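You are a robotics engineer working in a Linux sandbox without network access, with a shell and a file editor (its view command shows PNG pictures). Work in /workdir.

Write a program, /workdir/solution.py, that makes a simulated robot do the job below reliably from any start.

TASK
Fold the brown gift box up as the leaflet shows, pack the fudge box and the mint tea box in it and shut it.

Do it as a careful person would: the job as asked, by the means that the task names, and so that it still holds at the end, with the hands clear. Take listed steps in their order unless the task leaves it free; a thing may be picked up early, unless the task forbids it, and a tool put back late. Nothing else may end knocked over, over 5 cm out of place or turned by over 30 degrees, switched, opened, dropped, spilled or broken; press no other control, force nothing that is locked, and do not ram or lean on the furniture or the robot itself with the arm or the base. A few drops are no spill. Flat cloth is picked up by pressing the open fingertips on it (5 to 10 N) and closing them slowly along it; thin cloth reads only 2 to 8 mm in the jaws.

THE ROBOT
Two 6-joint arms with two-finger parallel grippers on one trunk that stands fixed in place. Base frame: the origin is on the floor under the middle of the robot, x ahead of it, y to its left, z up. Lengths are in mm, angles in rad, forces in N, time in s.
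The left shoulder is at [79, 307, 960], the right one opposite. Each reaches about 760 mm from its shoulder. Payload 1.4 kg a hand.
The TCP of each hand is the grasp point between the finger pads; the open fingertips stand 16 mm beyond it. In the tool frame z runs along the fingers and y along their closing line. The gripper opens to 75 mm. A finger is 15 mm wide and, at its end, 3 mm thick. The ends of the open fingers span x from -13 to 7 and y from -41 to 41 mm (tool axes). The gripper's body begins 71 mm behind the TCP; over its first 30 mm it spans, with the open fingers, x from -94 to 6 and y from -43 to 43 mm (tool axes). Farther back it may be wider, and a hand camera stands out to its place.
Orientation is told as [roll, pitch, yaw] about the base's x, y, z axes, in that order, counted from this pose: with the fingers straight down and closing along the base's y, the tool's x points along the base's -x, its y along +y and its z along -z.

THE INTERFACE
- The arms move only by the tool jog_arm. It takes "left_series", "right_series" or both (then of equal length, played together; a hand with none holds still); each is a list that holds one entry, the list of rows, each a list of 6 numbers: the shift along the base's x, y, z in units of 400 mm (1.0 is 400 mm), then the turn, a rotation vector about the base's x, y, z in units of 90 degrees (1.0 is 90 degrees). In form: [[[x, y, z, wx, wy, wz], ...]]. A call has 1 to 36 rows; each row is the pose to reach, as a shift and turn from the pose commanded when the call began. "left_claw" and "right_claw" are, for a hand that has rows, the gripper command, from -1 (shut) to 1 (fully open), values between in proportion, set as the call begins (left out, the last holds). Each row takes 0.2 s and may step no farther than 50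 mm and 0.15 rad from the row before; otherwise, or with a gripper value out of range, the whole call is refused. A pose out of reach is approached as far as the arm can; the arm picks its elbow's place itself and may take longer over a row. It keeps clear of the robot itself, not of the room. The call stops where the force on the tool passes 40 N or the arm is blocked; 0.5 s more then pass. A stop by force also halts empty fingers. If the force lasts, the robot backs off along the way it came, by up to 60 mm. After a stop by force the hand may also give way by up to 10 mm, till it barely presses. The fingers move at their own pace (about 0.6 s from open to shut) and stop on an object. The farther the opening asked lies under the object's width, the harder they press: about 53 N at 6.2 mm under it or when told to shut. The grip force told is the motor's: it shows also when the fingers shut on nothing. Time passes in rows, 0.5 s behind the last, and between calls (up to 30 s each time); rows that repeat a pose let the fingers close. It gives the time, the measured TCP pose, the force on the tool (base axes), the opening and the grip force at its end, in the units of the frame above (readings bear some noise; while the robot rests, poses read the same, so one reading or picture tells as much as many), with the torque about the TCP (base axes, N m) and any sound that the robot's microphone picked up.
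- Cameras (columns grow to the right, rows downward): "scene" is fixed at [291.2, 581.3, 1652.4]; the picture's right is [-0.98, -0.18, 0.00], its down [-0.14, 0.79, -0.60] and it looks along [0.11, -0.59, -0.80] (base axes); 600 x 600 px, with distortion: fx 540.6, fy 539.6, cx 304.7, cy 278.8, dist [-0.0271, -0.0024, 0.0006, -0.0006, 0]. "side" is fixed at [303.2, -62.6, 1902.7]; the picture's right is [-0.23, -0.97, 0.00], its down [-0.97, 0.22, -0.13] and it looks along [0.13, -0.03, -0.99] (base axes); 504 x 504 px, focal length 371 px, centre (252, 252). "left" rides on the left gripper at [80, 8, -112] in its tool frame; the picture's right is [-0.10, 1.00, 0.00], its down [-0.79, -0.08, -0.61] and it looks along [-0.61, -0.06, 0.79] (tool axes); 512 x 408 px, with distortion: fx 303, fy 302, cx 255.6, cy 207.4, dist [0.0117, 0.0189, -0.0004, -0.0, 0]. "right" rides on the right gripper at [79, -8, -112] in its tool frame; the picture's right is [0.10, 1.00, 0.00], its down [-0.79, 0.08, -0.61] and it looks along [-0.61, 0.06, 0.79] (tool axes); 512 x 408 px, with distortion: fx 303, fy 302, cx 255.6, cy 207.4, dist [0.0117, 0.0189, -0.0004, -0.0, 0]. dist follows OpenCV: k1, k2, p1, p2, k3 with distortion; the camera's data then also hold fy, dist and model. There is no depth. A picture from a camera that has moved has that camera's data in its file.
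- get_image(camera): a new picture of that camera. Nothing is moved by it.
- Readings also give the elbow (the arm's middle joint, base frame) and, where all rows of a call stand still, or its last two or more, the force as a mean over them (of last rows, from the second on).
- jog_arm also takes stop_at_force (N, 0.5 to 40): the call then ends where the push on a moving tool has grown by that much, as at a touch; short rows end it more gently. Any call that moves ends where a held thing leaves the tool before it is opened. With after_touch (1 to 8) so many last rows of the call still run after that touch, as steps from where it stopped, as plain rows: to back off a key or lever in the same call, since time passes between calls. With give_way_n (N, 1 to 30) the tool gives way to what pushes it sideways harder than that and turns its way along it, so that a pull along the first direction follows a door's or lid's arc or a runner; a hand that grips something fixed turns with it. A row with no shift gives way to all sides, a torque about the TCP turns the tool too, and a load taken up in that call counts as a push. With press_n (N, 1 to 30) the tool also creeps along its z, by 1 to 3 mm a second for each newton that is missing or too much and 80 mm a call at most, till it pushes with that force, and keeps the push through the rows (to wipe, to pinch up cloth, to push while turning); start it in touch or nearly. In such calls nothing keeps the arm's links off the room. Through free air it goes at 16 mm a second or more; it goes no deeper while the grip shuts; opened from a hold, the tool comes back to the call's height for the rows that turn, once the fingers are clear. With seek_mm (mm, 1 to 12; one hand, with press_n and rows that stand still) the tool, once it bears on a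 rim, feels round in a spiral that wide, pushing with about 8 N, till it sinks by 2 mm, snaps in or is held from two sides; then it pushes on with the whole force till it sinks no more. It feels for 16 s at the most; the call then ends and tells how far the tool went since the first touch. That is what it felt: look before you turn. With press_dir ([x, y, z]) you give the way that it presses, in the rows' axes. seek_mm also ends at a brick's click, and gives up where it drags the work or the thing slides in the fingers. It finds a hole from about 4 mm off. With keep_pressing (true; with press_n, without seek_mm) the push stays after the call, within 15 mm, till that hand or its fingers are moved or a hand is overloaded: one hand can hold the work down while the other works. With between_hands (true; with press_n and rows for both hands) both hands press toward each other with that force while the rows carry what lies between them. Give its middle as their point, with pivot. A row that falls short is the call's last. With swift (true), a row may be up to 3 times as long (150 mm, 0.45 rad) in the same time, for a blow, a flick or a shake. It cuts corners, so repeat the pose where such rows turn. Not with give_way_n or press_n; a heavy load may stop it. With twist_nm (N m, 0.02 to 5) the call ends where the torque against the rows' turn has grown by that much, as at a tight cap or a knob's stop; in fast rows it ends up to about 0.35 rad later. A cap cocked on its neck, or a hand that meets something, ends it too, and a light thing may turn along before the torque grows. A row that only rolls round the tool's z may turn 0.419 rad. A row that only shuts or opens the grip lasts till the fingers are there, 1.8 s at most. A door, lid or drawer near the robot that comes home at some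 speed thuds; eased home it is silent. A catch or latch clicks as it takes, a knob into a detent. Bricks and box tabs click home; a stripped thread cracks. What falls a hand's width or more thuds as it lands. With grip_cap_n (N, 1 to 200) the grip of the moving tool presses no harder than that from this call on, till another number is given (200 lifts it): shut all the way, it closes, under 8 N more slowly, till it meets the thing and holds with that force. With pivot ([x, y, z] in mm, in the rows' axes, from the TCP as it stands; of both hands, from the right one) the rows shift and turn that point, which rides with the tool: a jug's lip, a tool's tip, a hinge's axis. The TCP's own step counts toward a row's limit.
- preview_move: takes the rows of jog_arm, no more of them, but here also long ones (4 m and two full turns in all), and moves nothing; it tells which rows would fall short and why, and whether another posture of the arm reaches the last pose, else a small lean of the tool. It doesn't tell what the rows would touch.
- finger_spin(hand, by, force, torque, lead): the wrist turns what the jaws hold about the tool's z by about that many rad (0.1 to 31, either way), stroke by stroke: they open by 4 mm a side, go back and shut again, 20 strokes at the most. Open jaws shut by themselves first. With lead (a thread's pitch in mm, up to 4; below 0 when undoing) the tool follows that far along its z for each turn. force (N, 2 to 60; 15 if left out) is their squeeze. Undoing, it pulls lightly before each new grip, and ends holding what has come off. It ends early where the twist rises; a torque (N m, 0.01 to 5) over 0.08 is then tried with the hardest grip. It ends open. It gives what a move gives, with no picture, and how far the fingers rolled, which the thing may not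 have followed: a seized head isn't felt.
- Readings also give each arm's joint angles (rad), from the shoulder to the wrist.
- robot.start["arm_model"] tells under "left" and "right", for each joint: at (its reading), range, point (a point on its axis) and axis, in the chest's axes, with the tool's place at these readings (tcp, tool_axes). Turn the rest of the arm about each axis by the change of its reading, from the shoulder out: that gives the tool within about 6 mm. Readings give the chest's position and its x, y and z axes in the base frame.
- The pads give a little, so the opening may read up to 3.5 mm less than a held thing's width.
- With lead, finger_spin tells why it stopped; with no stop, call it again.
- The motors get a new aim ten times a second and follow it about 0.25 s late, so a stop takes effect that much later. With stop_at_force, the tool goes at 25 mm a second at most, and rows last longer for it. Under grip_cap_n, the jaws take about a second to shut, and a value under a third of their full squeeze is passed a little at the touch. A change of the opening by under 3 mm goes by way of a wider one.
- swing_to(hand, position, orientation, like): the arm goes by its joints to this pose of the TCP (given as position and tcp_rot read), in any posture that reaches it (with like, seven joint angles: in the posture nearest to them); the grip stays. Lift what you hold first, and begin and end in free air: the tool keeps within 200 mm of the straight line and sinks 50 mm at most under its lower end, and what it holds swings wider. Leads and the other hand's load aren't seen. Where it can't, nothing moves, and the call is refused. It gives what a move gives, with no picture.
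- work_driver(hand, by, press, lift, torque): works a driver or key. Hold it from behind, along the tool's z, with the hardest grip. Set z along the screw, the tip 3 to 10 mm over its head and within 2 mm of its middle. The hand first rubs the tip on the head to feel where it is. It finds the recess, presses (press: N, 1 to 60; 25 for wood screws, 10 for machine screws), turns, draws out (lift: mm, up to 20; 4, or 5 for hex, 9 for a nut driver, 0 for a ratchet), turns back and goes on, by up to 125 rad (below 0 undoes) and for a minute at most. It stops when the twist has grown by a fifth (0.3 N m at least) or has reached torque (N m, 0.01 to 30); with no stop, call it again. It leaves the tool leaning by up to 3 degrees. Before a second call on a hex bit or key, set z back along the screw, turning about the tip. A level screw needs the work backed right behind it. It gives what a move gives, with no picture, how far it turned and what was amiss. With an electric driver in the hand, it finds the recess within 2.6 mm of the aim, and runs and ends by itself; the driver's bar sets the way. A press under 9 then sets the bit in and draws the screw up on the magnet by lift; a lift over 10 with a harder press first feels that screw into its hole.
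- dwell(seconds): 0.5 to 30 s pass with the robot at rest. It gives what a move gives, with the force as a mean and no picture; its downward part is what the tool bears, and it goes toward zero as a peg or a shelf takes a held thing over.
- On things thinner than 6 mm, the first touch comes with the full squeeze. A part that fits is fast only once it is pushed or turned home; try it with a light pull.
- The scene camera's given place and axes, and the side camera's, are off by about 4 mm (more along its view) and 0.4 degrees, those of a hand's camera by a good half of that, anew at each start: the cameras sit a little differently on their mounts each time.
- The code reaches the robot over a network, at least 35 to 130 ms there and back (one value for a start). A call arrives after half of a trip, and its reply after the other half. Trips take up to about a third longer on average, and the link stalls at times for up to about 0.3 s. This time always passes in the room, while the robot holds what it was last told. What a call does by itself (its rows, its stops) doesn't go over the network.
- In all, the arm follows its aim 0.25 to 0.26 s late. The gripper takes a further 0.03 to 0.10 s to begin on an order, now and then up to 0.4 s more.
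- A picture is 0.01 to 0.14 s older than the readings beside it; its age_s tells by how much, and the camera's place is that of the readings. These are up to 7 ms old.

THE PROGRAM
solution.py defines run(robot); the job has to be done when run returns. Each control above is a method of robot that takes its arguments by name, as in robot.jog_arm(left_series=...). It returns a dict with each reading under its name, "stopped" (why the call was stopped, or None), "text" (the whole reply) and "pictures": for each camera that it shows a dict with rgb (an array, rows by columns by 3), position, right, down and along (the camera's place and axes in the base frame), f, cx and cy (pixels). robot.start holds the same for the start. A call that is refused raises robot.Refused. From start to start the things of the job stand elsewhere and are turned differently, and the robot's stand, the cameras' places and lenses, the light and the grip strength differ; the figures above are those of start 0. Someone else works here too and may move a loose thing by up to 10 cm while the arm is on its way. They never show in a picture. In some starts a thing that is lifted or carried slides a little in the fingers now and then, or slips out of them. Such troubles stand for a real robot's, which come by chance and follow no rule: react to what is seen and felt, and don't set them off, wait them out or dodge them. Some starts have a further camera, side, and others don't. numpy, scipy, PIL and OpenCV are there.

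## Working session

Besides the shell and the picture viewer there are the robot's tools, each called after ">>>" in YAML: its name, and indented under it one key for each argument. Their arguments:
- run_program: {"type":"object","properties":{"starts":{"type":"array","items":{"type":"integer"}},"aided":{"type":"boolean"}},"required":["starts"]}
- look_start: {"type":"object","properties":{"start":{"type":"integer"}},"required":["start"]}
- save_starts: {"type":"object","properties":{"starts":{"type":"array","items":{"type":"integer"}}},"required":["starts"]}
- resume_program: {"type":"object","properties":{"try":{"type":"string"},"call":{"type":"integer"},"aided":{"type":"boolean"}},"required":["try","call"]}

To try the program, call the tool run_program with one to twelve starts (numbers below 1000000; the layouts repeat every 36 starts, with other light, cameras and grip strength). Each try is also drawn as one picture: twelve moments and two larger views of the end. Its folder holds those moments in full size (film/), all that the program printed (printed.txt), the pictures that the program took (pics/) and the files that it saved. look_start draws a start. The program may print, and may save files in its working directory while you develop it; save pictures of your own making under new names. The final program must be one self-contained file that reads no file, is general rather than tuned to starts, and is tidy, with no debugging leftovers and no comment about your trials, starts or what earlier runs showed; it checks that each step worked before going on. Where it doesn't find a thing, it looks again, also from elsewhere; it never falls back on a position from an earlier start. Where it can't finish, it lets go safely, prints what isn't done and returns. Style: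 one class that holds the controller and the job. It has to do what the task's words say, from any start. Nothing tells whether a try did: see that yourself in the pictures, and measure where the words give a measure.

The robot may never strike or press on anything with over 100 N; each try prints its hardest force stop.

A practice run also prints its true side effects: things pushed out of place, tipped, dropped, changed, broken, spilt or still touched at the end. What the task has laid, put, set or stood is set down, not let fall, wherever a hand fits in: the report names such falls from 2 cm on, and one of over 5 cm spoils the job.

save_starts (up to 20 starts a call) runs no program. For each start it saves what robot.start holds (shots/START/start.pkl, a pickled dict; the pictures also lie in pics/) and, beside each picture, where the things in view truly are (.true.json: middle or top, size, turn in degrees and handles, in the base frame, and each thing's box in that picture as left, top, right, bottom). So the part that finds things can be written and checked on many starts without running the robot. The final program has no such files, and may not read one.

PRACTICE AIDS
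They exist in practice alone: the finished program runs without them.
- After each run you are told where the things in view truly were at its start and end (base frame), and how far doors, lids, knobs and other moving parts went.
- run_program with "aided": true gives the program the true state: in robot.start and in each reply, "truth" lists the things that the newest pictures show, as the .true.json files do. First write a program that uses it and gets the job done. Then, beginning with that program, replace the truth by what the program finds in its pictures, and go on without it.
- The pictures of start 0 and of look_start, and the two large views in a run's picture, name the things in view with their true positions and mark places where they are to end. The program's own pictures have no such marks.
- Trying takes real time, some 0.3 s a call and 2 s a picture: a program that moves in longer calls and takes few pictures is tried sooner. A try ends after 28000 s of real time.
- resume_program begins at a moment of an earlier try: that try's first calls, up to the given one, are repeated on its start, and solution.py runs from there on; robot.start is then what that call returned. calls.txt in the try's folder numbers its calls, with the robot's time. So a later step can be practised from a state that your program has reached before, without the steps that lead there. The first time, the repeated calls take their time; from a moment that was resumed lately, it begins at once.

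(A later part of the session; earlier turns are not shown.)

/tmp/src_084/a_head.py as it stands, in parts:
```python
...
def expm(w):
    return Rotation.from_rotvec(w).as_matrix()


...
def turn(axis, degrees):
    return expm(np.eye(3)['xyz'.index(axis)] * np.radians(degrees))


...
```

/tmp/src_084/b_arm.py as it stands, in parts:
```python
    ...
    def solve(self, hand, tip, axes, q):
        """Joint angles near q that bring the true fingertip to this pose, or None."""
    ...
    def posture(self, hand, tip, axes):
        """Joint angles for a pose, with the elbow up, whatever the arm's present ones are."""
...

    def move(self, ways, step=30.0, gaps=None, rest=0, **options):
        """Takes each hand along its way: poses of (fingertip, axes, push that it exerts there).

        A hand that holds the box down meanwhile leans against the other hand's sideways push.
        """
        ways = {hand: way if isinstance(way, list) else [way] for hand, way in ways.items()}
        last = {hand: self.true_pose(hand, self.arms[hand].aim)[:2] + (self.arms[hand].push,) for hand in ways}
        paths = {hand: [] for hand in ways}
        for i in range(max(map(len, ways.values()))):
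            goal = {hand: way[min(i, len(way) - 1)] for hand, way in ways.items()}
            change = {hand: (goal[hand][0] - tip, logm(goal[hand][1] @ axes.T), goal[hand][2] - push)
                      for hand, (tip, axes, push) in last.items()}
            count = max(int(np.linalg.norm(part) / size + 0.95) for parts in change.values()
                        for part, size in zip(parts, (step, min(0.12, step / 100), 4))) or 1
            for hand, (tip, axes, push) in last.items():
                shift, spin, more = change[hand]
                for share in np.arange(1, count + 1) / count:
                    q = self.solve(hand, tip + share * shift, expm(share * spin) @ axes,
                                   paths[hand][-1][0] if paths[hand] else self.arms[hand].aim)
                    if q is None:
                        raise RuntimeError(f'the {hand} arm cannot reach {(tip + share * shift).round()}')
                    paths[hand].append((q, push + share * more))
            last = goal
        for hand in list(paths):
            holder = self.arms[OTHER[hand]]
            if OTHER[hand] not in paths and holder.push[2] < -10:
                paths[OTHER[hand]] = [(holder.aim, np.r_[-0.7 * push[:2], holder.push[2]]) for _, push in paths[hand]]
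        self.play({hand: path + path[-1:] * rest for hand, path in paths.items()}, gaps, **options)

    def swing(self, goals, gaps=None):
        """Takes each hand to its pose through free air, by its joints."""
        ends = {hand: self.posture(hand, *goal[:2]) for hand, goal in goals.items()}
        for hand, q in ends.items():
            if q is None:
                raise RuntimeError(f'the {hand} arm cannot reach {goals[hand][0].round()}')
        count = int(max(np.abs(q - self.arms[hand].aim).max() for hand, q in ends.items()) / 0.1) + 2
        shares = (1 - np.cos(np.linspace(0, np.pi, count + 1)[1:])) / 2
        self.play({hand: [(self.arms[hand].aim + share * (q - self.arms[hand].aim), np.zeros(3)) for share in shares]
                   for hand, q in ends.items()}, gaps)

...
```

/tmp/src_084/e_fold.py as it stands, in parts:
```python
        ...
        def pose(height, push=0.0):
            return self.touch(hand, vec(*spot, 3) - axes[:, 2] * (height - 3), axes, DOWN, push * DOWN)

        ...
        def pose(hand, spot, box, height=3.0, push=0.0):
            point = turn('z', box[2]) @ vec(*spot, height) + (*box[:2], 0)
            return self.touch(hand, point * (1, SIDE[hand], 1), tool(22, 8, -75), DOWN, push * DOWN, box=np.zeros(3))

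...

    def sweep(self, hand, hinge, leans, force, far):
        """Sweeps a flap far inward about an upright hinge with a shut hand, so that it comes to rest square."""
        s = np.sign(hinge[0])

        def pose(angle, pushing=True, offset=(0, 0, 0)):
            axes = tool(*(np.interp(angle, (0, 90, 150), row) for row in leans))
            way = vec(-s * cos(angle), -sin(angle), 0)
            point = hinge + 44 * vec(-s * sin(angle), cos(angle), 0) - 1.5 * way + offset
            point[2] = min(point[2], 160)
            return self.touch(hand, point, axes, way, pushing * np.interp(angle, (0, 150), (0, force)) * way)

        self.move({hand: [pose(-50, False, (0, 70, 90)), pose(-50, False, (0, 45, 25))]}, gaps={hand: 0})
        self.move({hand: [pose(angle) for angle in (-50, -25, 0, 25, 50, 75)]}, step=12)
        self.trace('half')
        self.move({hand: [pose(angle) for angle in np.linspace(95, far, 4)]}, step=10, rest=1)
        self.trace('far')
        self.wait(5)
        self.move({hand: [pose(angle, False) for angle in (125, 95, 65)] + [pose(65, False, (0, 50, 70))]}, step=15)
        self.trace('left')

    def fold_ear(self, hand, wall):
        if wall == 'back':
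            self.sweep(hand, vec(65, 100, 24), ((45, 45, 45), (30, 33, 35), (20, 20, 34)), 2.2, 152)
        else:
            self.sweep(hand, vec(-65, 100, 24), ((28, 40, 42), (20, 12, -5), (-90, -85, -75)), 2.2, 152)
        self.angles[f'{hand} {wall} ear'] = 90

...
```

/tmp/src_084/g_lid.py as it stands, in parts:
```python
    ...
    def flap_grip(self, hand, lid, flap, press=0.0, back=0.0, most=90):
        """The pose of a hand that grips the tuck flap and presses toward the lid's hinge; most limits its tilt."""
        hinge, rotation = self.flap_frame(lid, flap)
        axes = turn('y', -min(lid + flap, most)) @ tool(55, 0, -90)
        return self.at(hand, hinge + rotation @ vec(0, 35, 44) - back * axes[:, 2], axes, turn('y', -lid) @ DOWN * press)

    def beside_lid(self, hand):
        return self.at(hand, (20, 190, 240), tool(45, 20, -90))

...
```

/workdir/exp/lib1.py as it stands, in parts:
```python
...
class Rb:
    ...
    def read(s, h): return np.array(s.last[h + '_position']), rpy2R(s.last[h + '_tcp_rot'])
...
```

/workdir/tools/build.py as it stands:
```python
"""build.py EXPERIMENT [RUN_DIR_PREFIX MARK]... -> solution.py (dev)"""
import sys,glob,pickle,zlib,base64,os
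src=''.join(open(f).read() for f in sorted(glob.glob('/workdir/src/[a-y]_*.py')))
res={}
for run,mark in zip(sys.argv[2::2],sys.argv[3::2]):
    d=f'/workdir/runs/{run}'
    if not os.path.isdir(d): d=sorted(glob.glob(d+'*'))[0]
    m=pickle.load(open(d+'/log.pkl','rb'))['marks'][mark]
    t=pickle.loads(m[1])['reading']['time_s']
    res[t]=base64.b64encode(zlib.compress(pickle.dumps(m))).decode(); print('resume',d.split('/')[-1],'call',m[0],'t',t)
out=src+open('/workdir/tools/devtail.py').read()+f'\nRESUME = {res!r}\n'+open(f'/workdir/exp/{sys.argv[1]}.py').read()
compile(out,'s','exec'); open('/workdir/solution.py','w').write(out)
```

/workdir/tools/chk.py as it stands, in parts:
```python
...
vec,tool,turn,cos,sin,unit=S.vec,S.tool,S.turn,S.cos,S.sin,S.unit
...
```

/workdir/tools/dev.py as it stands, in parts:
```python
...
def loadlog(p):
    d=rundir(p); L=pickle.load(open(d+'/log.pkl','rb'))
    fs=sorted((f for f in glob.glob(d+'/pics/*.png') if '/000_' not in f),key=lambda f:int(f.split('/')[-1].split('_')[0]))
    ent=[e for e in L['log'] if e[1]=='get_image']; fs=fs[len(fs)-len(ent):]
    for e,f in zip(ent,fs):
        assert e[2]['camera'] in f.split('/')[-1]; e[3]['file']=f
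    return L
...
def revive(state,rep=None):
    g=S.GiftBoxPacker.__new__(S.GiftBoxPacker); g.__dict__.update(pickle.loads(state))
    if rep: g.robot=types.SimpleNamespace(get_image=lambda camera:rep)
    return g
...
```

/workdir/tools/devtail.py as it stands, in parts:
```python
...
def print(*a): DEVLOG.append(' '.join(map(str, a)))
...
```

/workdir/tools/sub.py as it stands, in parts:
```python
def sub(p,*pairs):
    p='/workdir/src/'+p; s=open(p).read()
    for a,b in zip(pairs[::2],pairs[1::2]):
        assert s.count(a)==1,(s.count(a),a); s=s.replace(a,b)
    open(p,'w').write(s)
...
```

```bash
cd /workdir && cat > /tmp/w1.py <<'EOF'
import sys; sys.path.insert(0,'/workdir/tools')
from chk import *
np.set_printoptions(precision=1,suppress=True,linewidth=160)
for run in sys.argv[1:]:
    L=loadlog(run)
    for step,hand in ((14,'right'),(15,'left')):
        g=revive(L['end'])
        print(run,step,g.box, g.angles['lid'], g.angles['tuck flap'], 'limits',np.degrees(g.arms[hand].limits).T.round().tolist() if step==14 and run==sys.argv[1] else '')
        g.box=vec(403,-3,-2)
        ang=-2,0
        for back in (0,40,60,75,85):
            p=g.flap_grip(hand,*ang,0,back,86); q=g.posture(hand,*p[:2])
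            print('  ',back,p[0], None if q is None else np.degrees(q))
        p=g.beside_lid(hand); q=g.posture(hand,*p[:2]); print('   beside',p[0],np.degrees(q))
        print('   errors',g.arms[hand].errors)
EOF
python3 /tmp/w1.py 084_start69 084_start57 084_start61
```

```text
084_start69 14 [400.9  -0.2  -2.3] 0.0 0.0 limits [[-148.0, -88.0, 2.0, -88.0, 2.0, -118.0], [173.0, 118.0, 175.0, 88.0, 178.0, 118.0]]
   0 [473.9 -40.5 973.9] [ 19.3  27.4  78.9  44.4  39.  -58.6]
   40 [473.6 -73.3 996.8] [ 15.1  26.3  74.8  54.5  37.3 -64.7]
   60 [ 473.4  -89.7 1008.3] [ 12.9  26.3  71.9  60.   36.5 -68.1]
   75 [ 473.3 -101.9 1016.9] [ 11.2  26.5  69.4  64.3  36.  -70.7]
   85 [ 473.2 -110.1 1022.6] [ 10.1  26.8  67.5  67.4  35.7 -72.5]
   beside [ 416.4 -193.6  979.2] [  5.2  -7.  116.4  34.9  51.4 -66.4]
   errors [ 0.3 -0.1 -0.2  2.7  1.1  3.5  0.   0.2 -0.5 -0.5  0.5 -0.  -0.2 -0.1  0.3 -0.   0.8  1.1 13.7 -8.4 -1.5]
084_start69 15 [400.9  -0.2  -2.3] 0.0 0.0 limits 
   0 [476.4  29.5 974.4] [ 17.9  38.9  61.3  63.4  37.  -65.5]
   40 [478.3  62.2 997.3] [ 13.9  39.6  54.6  74.7  35.8 -71.9]
   60 [ 479.3   78.5 1008.8] [ 11.9  40.6  49.9  81.   35.4 -75.3]
   75 [ 480.    90.8 1017.4] [ 10.3  42.   45.5  86.2  35.1 -77.9]
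   85 [ 480.5   99.  1023.1] None
   beside [429.6 186.2 979.7] [  2.9   4.3 105.7  45.2  48.3 -72.2]
   errors [  0.1  -0.3   0.2  -2.9   0.4   1.9   0.    0.1  -0.1  -0.8  -0.4   0.   -0.3  -0.1  -0.2  -0.9   0.2   0.1 -11.7  -4.1   1.1]
084_start57 14 [400.8  -3.5  -4.6] 90 90 limits 
   0 [473.9 -40.5 974.1] [ 18.8  30.4  75.1  48.7  40.  -53.2]
   40 [473.6 -73.3 997. ] [ 14.7  29.5  70.7  58.8  38.4 -59.3]
   60 [ 473.4  -89.7 1008.5] [ 12.5  29.5  67.7  64.3  37.7 -62.7]
   75 [ 473.3 -101.9 1017.1] [ 10.9  29.9  65.1  68.7  37.2 -65.3]
   85 [ 473.2 -110.1 1022.8] [  9.8  30.2  63.1  71.8  37.  -67. ]
   beside [ 416.4 -193.6  979.4] [  4.7  -4.1 114.4  37.   52.2 -60.8]
   errors [-0.2 -0.2  0.2  0.  -0.3 -2.5  0.   0.1 -0.4 -0.2  2.2 -0.  -0.3  0.  -0.3 -1.   0.8  2.6  1.1 -6.6  1.6]
084_start57 15 [400.8  -3.5  -4.6] 90 90 limits 
   0 [476.4  29.5 974.7] [ 20.   34.5  67.8  56.   41.7 -59.8]
   40 [478.3  62.2 997.6] [ 15.9  34.7  61.8  67.   40.4 -66.3]
   60 [ 479.3   78.5 1009.1] [ 13.8  35.4  57.8  73.1  39.9 -69.7]
   75 [ 480.    90.8 1017.7] [ 12.2  36.3  54.2  77.9  39.6 -72.4]
   85 [ 480.5   99.  1023.4] [ 11.1  37.1  51.5  81.3  39.4 -74.2]
   beside [429.6 186.2 980. ] [  5.    0.4 109.6  40.5  53.1 -67. ]
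   errors [-1.   0.1 -0.2  0.7 -3.9 -1.8  0.  -0.1 -0.1 -1.2 -0.9 -0.  -0.2 -0.2  0.2 -0.3  0.3  3.5  1.5  1.7  3.4]
084_start61 14 [387.6  12.6  -2.6] 90 90 limits 
   0 [473.9 -40.5 974.3] [ 18.6  33.5  70.3  53.9  40.4 -57.6]
   40 [473.6 -73.3 997.2] [ 14.5  32.9  65.6  64.   38.8 -63.6]
   60 [ 473.4  -89.7 1008.7] [ 12.5  33.1  62.3  69.7  38.2 -66.9]
   75 [ 473.3 -101.9 1017.3] [ 10.9  33.6  59.4  74.1  37.7 -69.4]
   85 [ 473.2 -110.1 1023. ] [  9.8  34.1  57.2  77.3  37.5 -71.2]
   beside [ 416.4 -193.6  979.6] [  4.8  -1.1 112.2  39.3  52.7 -64.5]
   errors [ -0.6  -0.2  -0.3  -2.1  -1.2   0.4   0.   -0.2  -0.   -1.2  -0.4  -0.   -0.1  -0.2  -0.1  -0.4  -0.1  -0.3 -12.9  -3.    1.5]
084_start61 15 [387.6  12.6  -2.6] 90 90 limits 
   0 [476.4  29.5 972.9] [ 19.6  32.5  70.6  52.7  38.4 -62.7]
   40 [478.3  62.2 995.9] [ 15.5  32.4  65.   63.6  37.  -69.2]
   60 [ 479.3   78.5 1007.3] [ 13.3  33.   61.2  69.6  36.5 -72.7]
   75 [ 480.    90.8 1015.9] [ 11.7  33.8  57.9  74.3  36.2 -75.5]
   85 [ 480.5   99.  1021.7] [ 10.6  34.4  55.5  77.6  36.  -77.3]
   beside [429.6 186.2 978.2] [  4.2  -1.1 110.3  39.1  49.7 -70.4]
   errors [-0.2 -0.3  0.1  2.5 -0.3  1.4  0.   0.  -0.8 -0.7  0.5 -0.  -0.2 -0.  -0.1  0.1 -0.2  0.5 11.9 -0.4 -1.1]
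```

```bash
cd /workdir && cat > /tmp/ed.py <<'EOF'
import sys; sys.path.insert(0,'/workdir/tools')
from sub import *
sub('b_arm.py',
'''    def move(self, ways, step=30.0''','''    def reach(self, hand, tip, axes, q=None):
        """Joint angles for a pose, near q if given. Where the wrist would pass its limit, the hand leans a little."""
        for lean in (0, -2, 2, -4, 4, -6, 6, -9, 9):
            leaning = turn('y', lean) @ axes
            found = self.posture(hand, tip, leaning) if q is None else self.solve(hand, tip, leaning, q)
            if found is not None:
                return found
        raise RuntimeError(f'the {hand} arm cannot reach {tip.round()}')

    def move(self, ways, step=30.0''',
'''                    q = self.solve(hand, tip + share * shift, expm(share * spin) @ axes,
                                   paths[hand][-1][0] if paths[hand] else self.arms[hand].aim)
                    if q is None:
                        raise RuntimeError(f'the {hand} arm cannot reach {(tip + share * shift).round()}')
''','''                    q = self.reach(hand, tip + share * shift, expm(share * spin) @ axes,
                                   paths[hand][-1][0] if paths[hand] else self.arms[hand].aim)
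''',
'''        ends = {hand: self.posture(hand, *goal[:2]) for hand, goal in goals.items()}
        for hand, q in ends.items():
            if q is None:
                raise RuntimeError(f'the {hand} arm cannot reach {goals[hand][0].round()}')
''','''        ends = {hand: self.reach(hand, *goal[:2]) for hand, goal in goals.items()}
''')
sub('e_fold.py',
'''    def sweep(self, hand, hinge, leans, force, far):
''','''    def sweep(self, hand, hinge, leans, force, far, way_in=((0, 70, 90), (0, 45, 25))):
''',
'''[pose(-50, False, (0, 70, 90)), pose(-50, False, (0, 45, 25))]''','''[pose(-50, False, offset) for offset in way_in]''',
'''            self.sweep(hand, vec(65, 100, 24), ((45, 45, 45), (30, 33, 35), (20, 20, 34)), 2.2, 152)
''','''            self.sweep(hand, vec(65, 100, 24), ((45, 45, 45), (30, 33, 35), (20, 20, 34)), 2.2, 152,
                       way_in=((22, 70, 80), (22, 45, 8), (22, 10, 0)))
''')
EOF
python3 /tmp/ed.py && cat src/f_pack.py && sed -n 330,520p src/c_eye.py
```

```text
    # ------------------------------------------------------------------ the small boxes

    def room(self, hand, pose):
        """How much room a hand has in this pose: to the trunk, the wall and the leaflet, and in its joints."""
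        q = self.posture(hand, *pose[:2])
        if q is None:
            return -np.inf
        tip, axes, axis, point = self.chain(hand, q)
        balls = np.r_[tip + np.array([(80, 0, -128), (-15, 0, -100), (-70, 0, -90)]) @ axes.T,
                      [point[4] - 40 * axis[4], point[4] + 40 * axis[4]]]
        trunk = np.hypot(np.maximum(balls[:, 0] - 152, 0), balls[:, 2] - np.clip(balls[:, 2], *TRUNK)) - 15
        ahead, left, up = ((balls - (*self.leaflet[:2], TABLE)) @ turn('z', self.leaflet[2])).T
        leaflet = np.hypot(np.maximum(0.47 * up - 0.88 * ahead, 0), np.maximum(left, 0))
        limits = self.arms[hand].limits
        return min((np.min([trunk, leaflet, balls[:, 1] - self.table[2]], axis=0) - (20, 48, 48, 36, 36)).min(),
                   2 * np.degrees(np.minimum(q - limits[:, 0], limits[:, 1] - q).min()) - 12, np.degrees(q[2]) - 48)

    def grasp_pose(self, hand, place, lean, back=0.0, height=9.0):
        axes = tool(0, lean, 0)
        return self.at(hand, vec(0, 0, height) - back * axes[:, 2], axes, box=place)

    def choose_grasp(self, hand, place, leans):
        """The way round and the lean with most room for gripping a small box across its width, or None."""
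        grasps = [(vec(*place[:2], yaw), lean) for lean in leans for yaw in (place[2] + 90) % 180 + vec(-270, -90, 90)
                  if abs(yaw) < 115]
        rooms = [min(40, *(self.room(hand, self.grasp_pose(hand, *grasp, *off)) for off in ((0, 9), (70, 9), (70, 45))))
                 for grasp in grasps]
        return grasps[int(np.argmax(rooms))] if max(rooms, default=0) > 0 else None

    def find_item(self, name, views):
        """Looks for a small box in these pictures, and then with all cameras from one place after another.

        Pictures from afar are coarse: while they agree with the place that is known, that place is kept.
        """
        for spot in [None] + SURVEY + [(450, 330, 230, 0, 25, 0), (330, 330, 230, 0, 0, 45)]:
            if spot:
                self.hover(spot)
                views = [self.look(camera) for camera in (*HANDS, *self.fixed)]
            place = self.spot_item(name, views)
            if place is not None:
                if self.items[name] is None or np.linalg.norm((place - self.items[name])[:2]) > 40:
                    self.items[name] = place
                if spot:
                    self.hover(PARK, self.box[1])
                return
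        raise RuntimeError(f'the {name} is not to be seen')

    def in_box(self, points):
        """Points of the base frame in the gift box's frame."""
        return (points - np.r_[self.box[:2], TABLE]) @ turn('z', self.box[2])

    def is_inside(self, name):
        return self.angles['left inner wall'] > 90 and (np.abs(self.in_box(np.r_[self.items[name][:2], 0])[:2]) < (64, 100)).all()

    def pick(self, hand, name, place, lean):
        """Looks at a small box from close by, grips it and lifts it a little."""
        floor, gap, lifted = (3, ITEMS[name][1] + 14, 92) if self.is_inside(name) else (0, OPEN, 35)
        self.swing({hand: self.grasp_pose(hand, place, lean, 70, 45 + lifted - 35)}, {hand: gap})
        for _ in range(3):
            self.move({hand: self.grasp_pose(hand, place, lean, 70)}, rest=1)
            before, view = place, self.look(hand)
            place, fit = self.fit_item(name, view, lambda x: self.item_corners(name, x, floor), place, (16, 16, 8))
            self.trace(f'item {place} {fit:.2f}')
            if fit < 0.7:
                self.items[name] = self.spot_item(name, [view])
                raise RuntimeError(f'the {name} is no longer where it was')
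            self.items[name] = place
            if np.linalg.norm(place - before) < 15:
                break
        self.move({hand: [self.grasp_pose(hand, place, lean, back, 9 + floor) for back in (40, 0)]}, step=12, rest=1)
        self.grip({hand: 0}, rows=5, grip_cap_n=30)
        self.trace('gripped')
        self.load = hand, name, place, lean
        self.move({hand: self.grasp_pose(hand, place, lean, 0, lifted)}, step=12)
        self.check_grip(hand, name)

    def grips(self, hand, name):
        return abs(self.gap(hand) - ITEMS[name][1] + 1) < 5

    def check_grip(self, hand, name):
        if not self.grips(hand, name):
            raise RuntimeError(f'the {name} is not in the hand')

    def put_back(self, hand, name, place, lean):
        """Lays a small box that is still in the hand down where it was picked up."""
        if self.grips(hand, name):
            height = 95 if self.place_of(hand)[1] < 200 else 40
            self.lift(hand, max(height - self.place_of(hand)[2], 0))
            self.move({hand: [self.grasp_pose(hand, place, lean, 0, z) for z in (height, 9)]}, step=12, rest=2)

    def in_hand(self, hand, name, axes):
        """How far the middle of a held box's bottom lies from the fingertips, as its near end shows."""
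        def corners(x):
            return view.tip + (CORNERS * ITEMS[name] + (x[0], 0, x[1] - 9)) @ axes @ view.tool.T

        self.check_grip(hand, name)
        view = self.look(hand)
        view.clear[int(self.project(view, view.tip)[0][1]) - 30:] = False
        x, fit = self.fit_item(name, view, corners, np.zeros(2), (6, 4))
        self.trace(f'in hand {x} {fit:.2f}')
        return vec(x[0], 0, x[1]) * (fit > 0.7) - (0, 0, 9)

    def set_down(self, hand, name, lean, frame, spots, floor=0.0):
        """Carries the held box by way of these spots in a frame, lowers it till it bears and lets go."""
        axes = tool(0, lean, 0)
        middle = self.in_hand(hand, name, axes)

        def pose(spot, press=0.0):
            return self.at(hand, spot - middle, axes, press * DOWN, frame)

        goal = vec(*spots[-1][:2], floor)
        self.move({hand: [pose(vec(*spot)) for spot in spots] + [pose(goal + (0, 0, 12))]}, step=12)
        self.check_grip(hand, name)
        self.move({hand: [pose(goal), pose(goal, 3)]}, step=4, rest=1)
        self.trace('down')
        self.load = None
        self.grip({hand: ITEMS[name][1] + 9}, grip_cap_n=200)
        self.move({hand: [pose(goal), pose(goal + (-8, 0, 30)), pose(goal + (-25, 0, 100))]}, step=15)

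    def store(self, hand, name, spot):
        """Lays a small box at a spot beside the work, lengthwise ahead."""
        leans = [lean for lean in (30, 15, 0, 45, -15) if self.room(hand, self.grasp_pose(hand, spot, lean)) > 0]
        grasp = self.choose_grasp(hand, self.items[name], leans)
        if grasp is None:
            self.turn_near(hand, name)
            return
        self.pick(hand, name, *grasp)
        self.move({hand: self.grasp_pose(hand, spot, grasp[1], 0, 40)}, step=15)
        self.set_down(hand, name, grasp[1], spot, [(0, 0, 25)])
        self.items[name] = spot

    def turn_near(self, hand, name):
        """Hooks a fingertip behind the near end of a small box that lies too far off, and swings that end closer."""
        x, y, yaw = self.items[name]
        bearing = np.degrees(np.arctan2(*(vec(x, y) - self.arms[hand].point[1, :2])[::-1]))
        slant = (yaw - bearing + 90) % 180 - 90
        pivot = vec(x, y, 0) + turn('z', bearing + slant) @ vec(27, 0, 0)

        def pose(angle, off=0.0, height=4.0):
            point = turn('z', angle) @ vec(-65, -np.sign(slant) * (ITEMS[name][1] / 2 + 3 + off), height) + (24, 0, 0)
            return self.touch(hand, point * (1, SIDE[hand], 1), tool(0, 50, 0), DOWN, box=(*pivot[:2], bearing))

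        off = next((off for off in range(14, -15, -4) if self.posture(hand, *pose(slant, off + 4, 45)[:2]) is not None), 0)
        self.swing({hand: pose(slant, off - 40, 90)}, {hand: 0})
        self.move({hand: [pose(slant, off, 45), pose(slant, off)]}, step=10, rest=1)
        self.trace('hooked')
        self.move({hand: [pose(angle) for angle in np.linspace(slant, 0, 7)] + [pose(0, 15), pose(0, 15, 70)]}, step=10)
        self.items[name] = None

    def look_inside(self, hand, name):
        """Where a small box lies in the gift box, in its frame, or None."""
        self.move({hand: self.at(hand, (-10, 25, 135), tool(5, 10, -90))}, gaps={hand: OPEN}, rest=1)
        view = self.look(hand)
        rim = np.array([(u, v, 67) for u in (-61, 61) for v in (-93, 93)])
        view.clear &= self.cover(view, rim @ turn('z', self.box[2]).T + (*self.box[:2], TABLE))
        place = self.spot_item(name, [view])
        if place is None:
            return None
        self.items[name], fit = self.fit_item(name, view, lambda x: self.item_corners(name, x, 3), place, (8, 8, 6))
        self.trace(f'inside {self.items[name]} {fit:.2f}')
        return self.in_box(self.item_corners(name, self.items[name]))

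    def pack(self, hand, name, place, lean):
        """Puts a small box into the gift box on this hand's side, against the back wall."""
        u = 65 - ITEMS[name][0] / 2
        self.pick(hand, name, place, lean)
        way = [(-20, 260, 50)] * (not self.is_inside(name)) + [(-20, 190, 95)]
        self.move({hand: [self.at(hand, spot, tool(0, lean, 0)) for spot in way]}, step=20)
        self.set_down(hand, name, lean, self.box, [(u - 20, 190, 86), (u - 15, 40, 88), (u, 40, 80), (u, 40, 50)], 3)
        foot = np.array([(0, 0, 0), (depth, 0, 0), (depth, -width, 0), (0, -width, 0)])
        board = np.array([(0, 0, 0), (0.53 * height, 0, height), (0.53 * height, -width, height), (0, -width, 0)])
        return [face @ turn('z', self.leaflet[2]).T + (*self.leaflet[:2], TABLE) for face in (foot, board)]

    def look_at_table(self, names=None):
        """Pictures in which only what has the bare table behind it counts."""
        views = [self.look(name) for name in names or (*HANDS, *self.fixed)]
        for view in views:
            size = np.ones((13, 13) if view.name in HANDS else (5, 5))
            bare = self.draw(view, [self.rectangle(*self.table)]) & ~self.draw(view, self.leaflet_faces())
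            view.clear &= cv2.erode(np.uint8(bare), size) > 0
            view.card = view.card * view.clear * (view.tint > -0.45)
        return views

    def measure(self, *hinges, by=None, views=None, wide=False):
        """Measures where the box stands, as one hand sees it if that is named, and the angles of these hinges.

        Gives the share of the box's outline that was found.
        """
        views = views or self.look_at_table()

        def outlines(x):
            return self.panels(x[:3], dict(zip(hinges, x[3:])))

        def overlap(x):
            polygons = outlines(x)
            return sum(view.card[self.draw(view, polygons)].sum() / (3 if view.name in HANDS else 1) for view in views)

        x = np.r_[self.box, [self.angles[name] for name in hinges]]
        if wide:
            seeds = [x + np.r_[dx, dy, yaw, np.zeros(len(hinges))] for yaw in (-30, -15, 0, 15, 30)
                     for dx in range(-120, 121, 30) for dy in range(-120, 121, 30)]
            x = max(seeds, key=overlap)
        x = self.climb(overlap, x, np.r_[16, 16, 4, [16] * len(hinges)], 3)
        x, _, support = self.match(lambda x: [(view, polygons) for polygons in [outlines(x)] for view in views], x,
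                                   np.r_[5, 5, 2, [6] * len(hinges)], (5, 3, 3),
                                   [0.5 if view.name == by else 3.0 if view.name in HANDS else 0.7 for view in views])
        self.box = x[:3]
        self.angles.update(zip(hinges, x[3:]))
        return support

    def shows(self, views, name, instead):
        """How far the pictures speak for a hinge's supposed angle (1) or for another one instead (-1)."""
        supposed, other = self.panels(), self.panels(angles={name: instead})
        votes = np.concatenate([((self.draw(view, supposed) * 1.0 - self.draw(view, other)) * view.card).ravel()
                                / (3 if view.name in HANDS else 1) for view in views])
        return votes.sum() / (np.abs(votes).sum() + 30)

    @staticmethod
    def item_corners(name, place, height=0.0):
        return (CORNERS * ITEMS[name]) @ turn('z', place[2]).T + (*place[:2], TABLE + height)

    def spot_item(self, name, views):
        """Where on the table a small box lies in these pictures, or None."""
        maps = [cv2.morphologyEx(self.from_above(view, view.items[name] & view.clear, 15), cv2.MORPH_CLOSE, np.ones((5, 5)))
                for view in views]
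        seen = sum(self.from_above(view, view.clear, 15) for view in views)
        evidence = (2 * np.clip(1.5 * sum(maps) / np.maximum(seen, 0.7), 0, 1) - 1) * np.minimum(seen, 1)
        evidence[~self.footprint([self.rectangle(*self.table)], 20)] = -1
        outline = (CORNERS * ITEMS[name])[[0, 2, 6, 4]]
        score, place = self.search(evidence, [outline], 3, np.arange(-90, 90, 6))
        return place if score > 0.4 else None

    def fit_item(self, name, view, corners, x, steps):
        """Fits x so that the solid corners(x) covers a small box in a picture. Also gives how well it does."""
        pixels = cv2.morphologyEx(np.uint8(view.items[name] & view.clear), cv2.MORPH_OPEN, np.ones((3, 3)))
        labels = cv2.connectedComponents(cv2.dilate(pixels, np.ones((15, 15))))[1] * pixels
        votes = np.bincount(labels[self.cover(view, corners(x))], minlength=2)[1:]
        if votes.max() < 100:
            return x, 0.0
        blob = cv2.findNonZero(np.uint8(np.isin(labels, 1 + np.flatnonzero(votes > 0.1 * votes.max()))))
        shape = cv2.fillConvexPoly(np.zeros_like(pixels), cv2.convexHull(blob), 1) > 0
        known = view.clear & (shape | (view.light < 0.35))
        evidence = (2.0 * shape - 1) * known
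        x = self.climb(lambda x: evidence[self.cover(view, corners(x))].sum(), x, steps, 5)
        model = self.cover(view, corners(x))
        return x, (model & shape & known).sum() / ((model | shape) & known).sum()
```

```bash
cd /workdir && python3 tools/build.py all && python3 -c "import ast;ast.parse(open('solution.py').read())"
```

```text
(no output)
```

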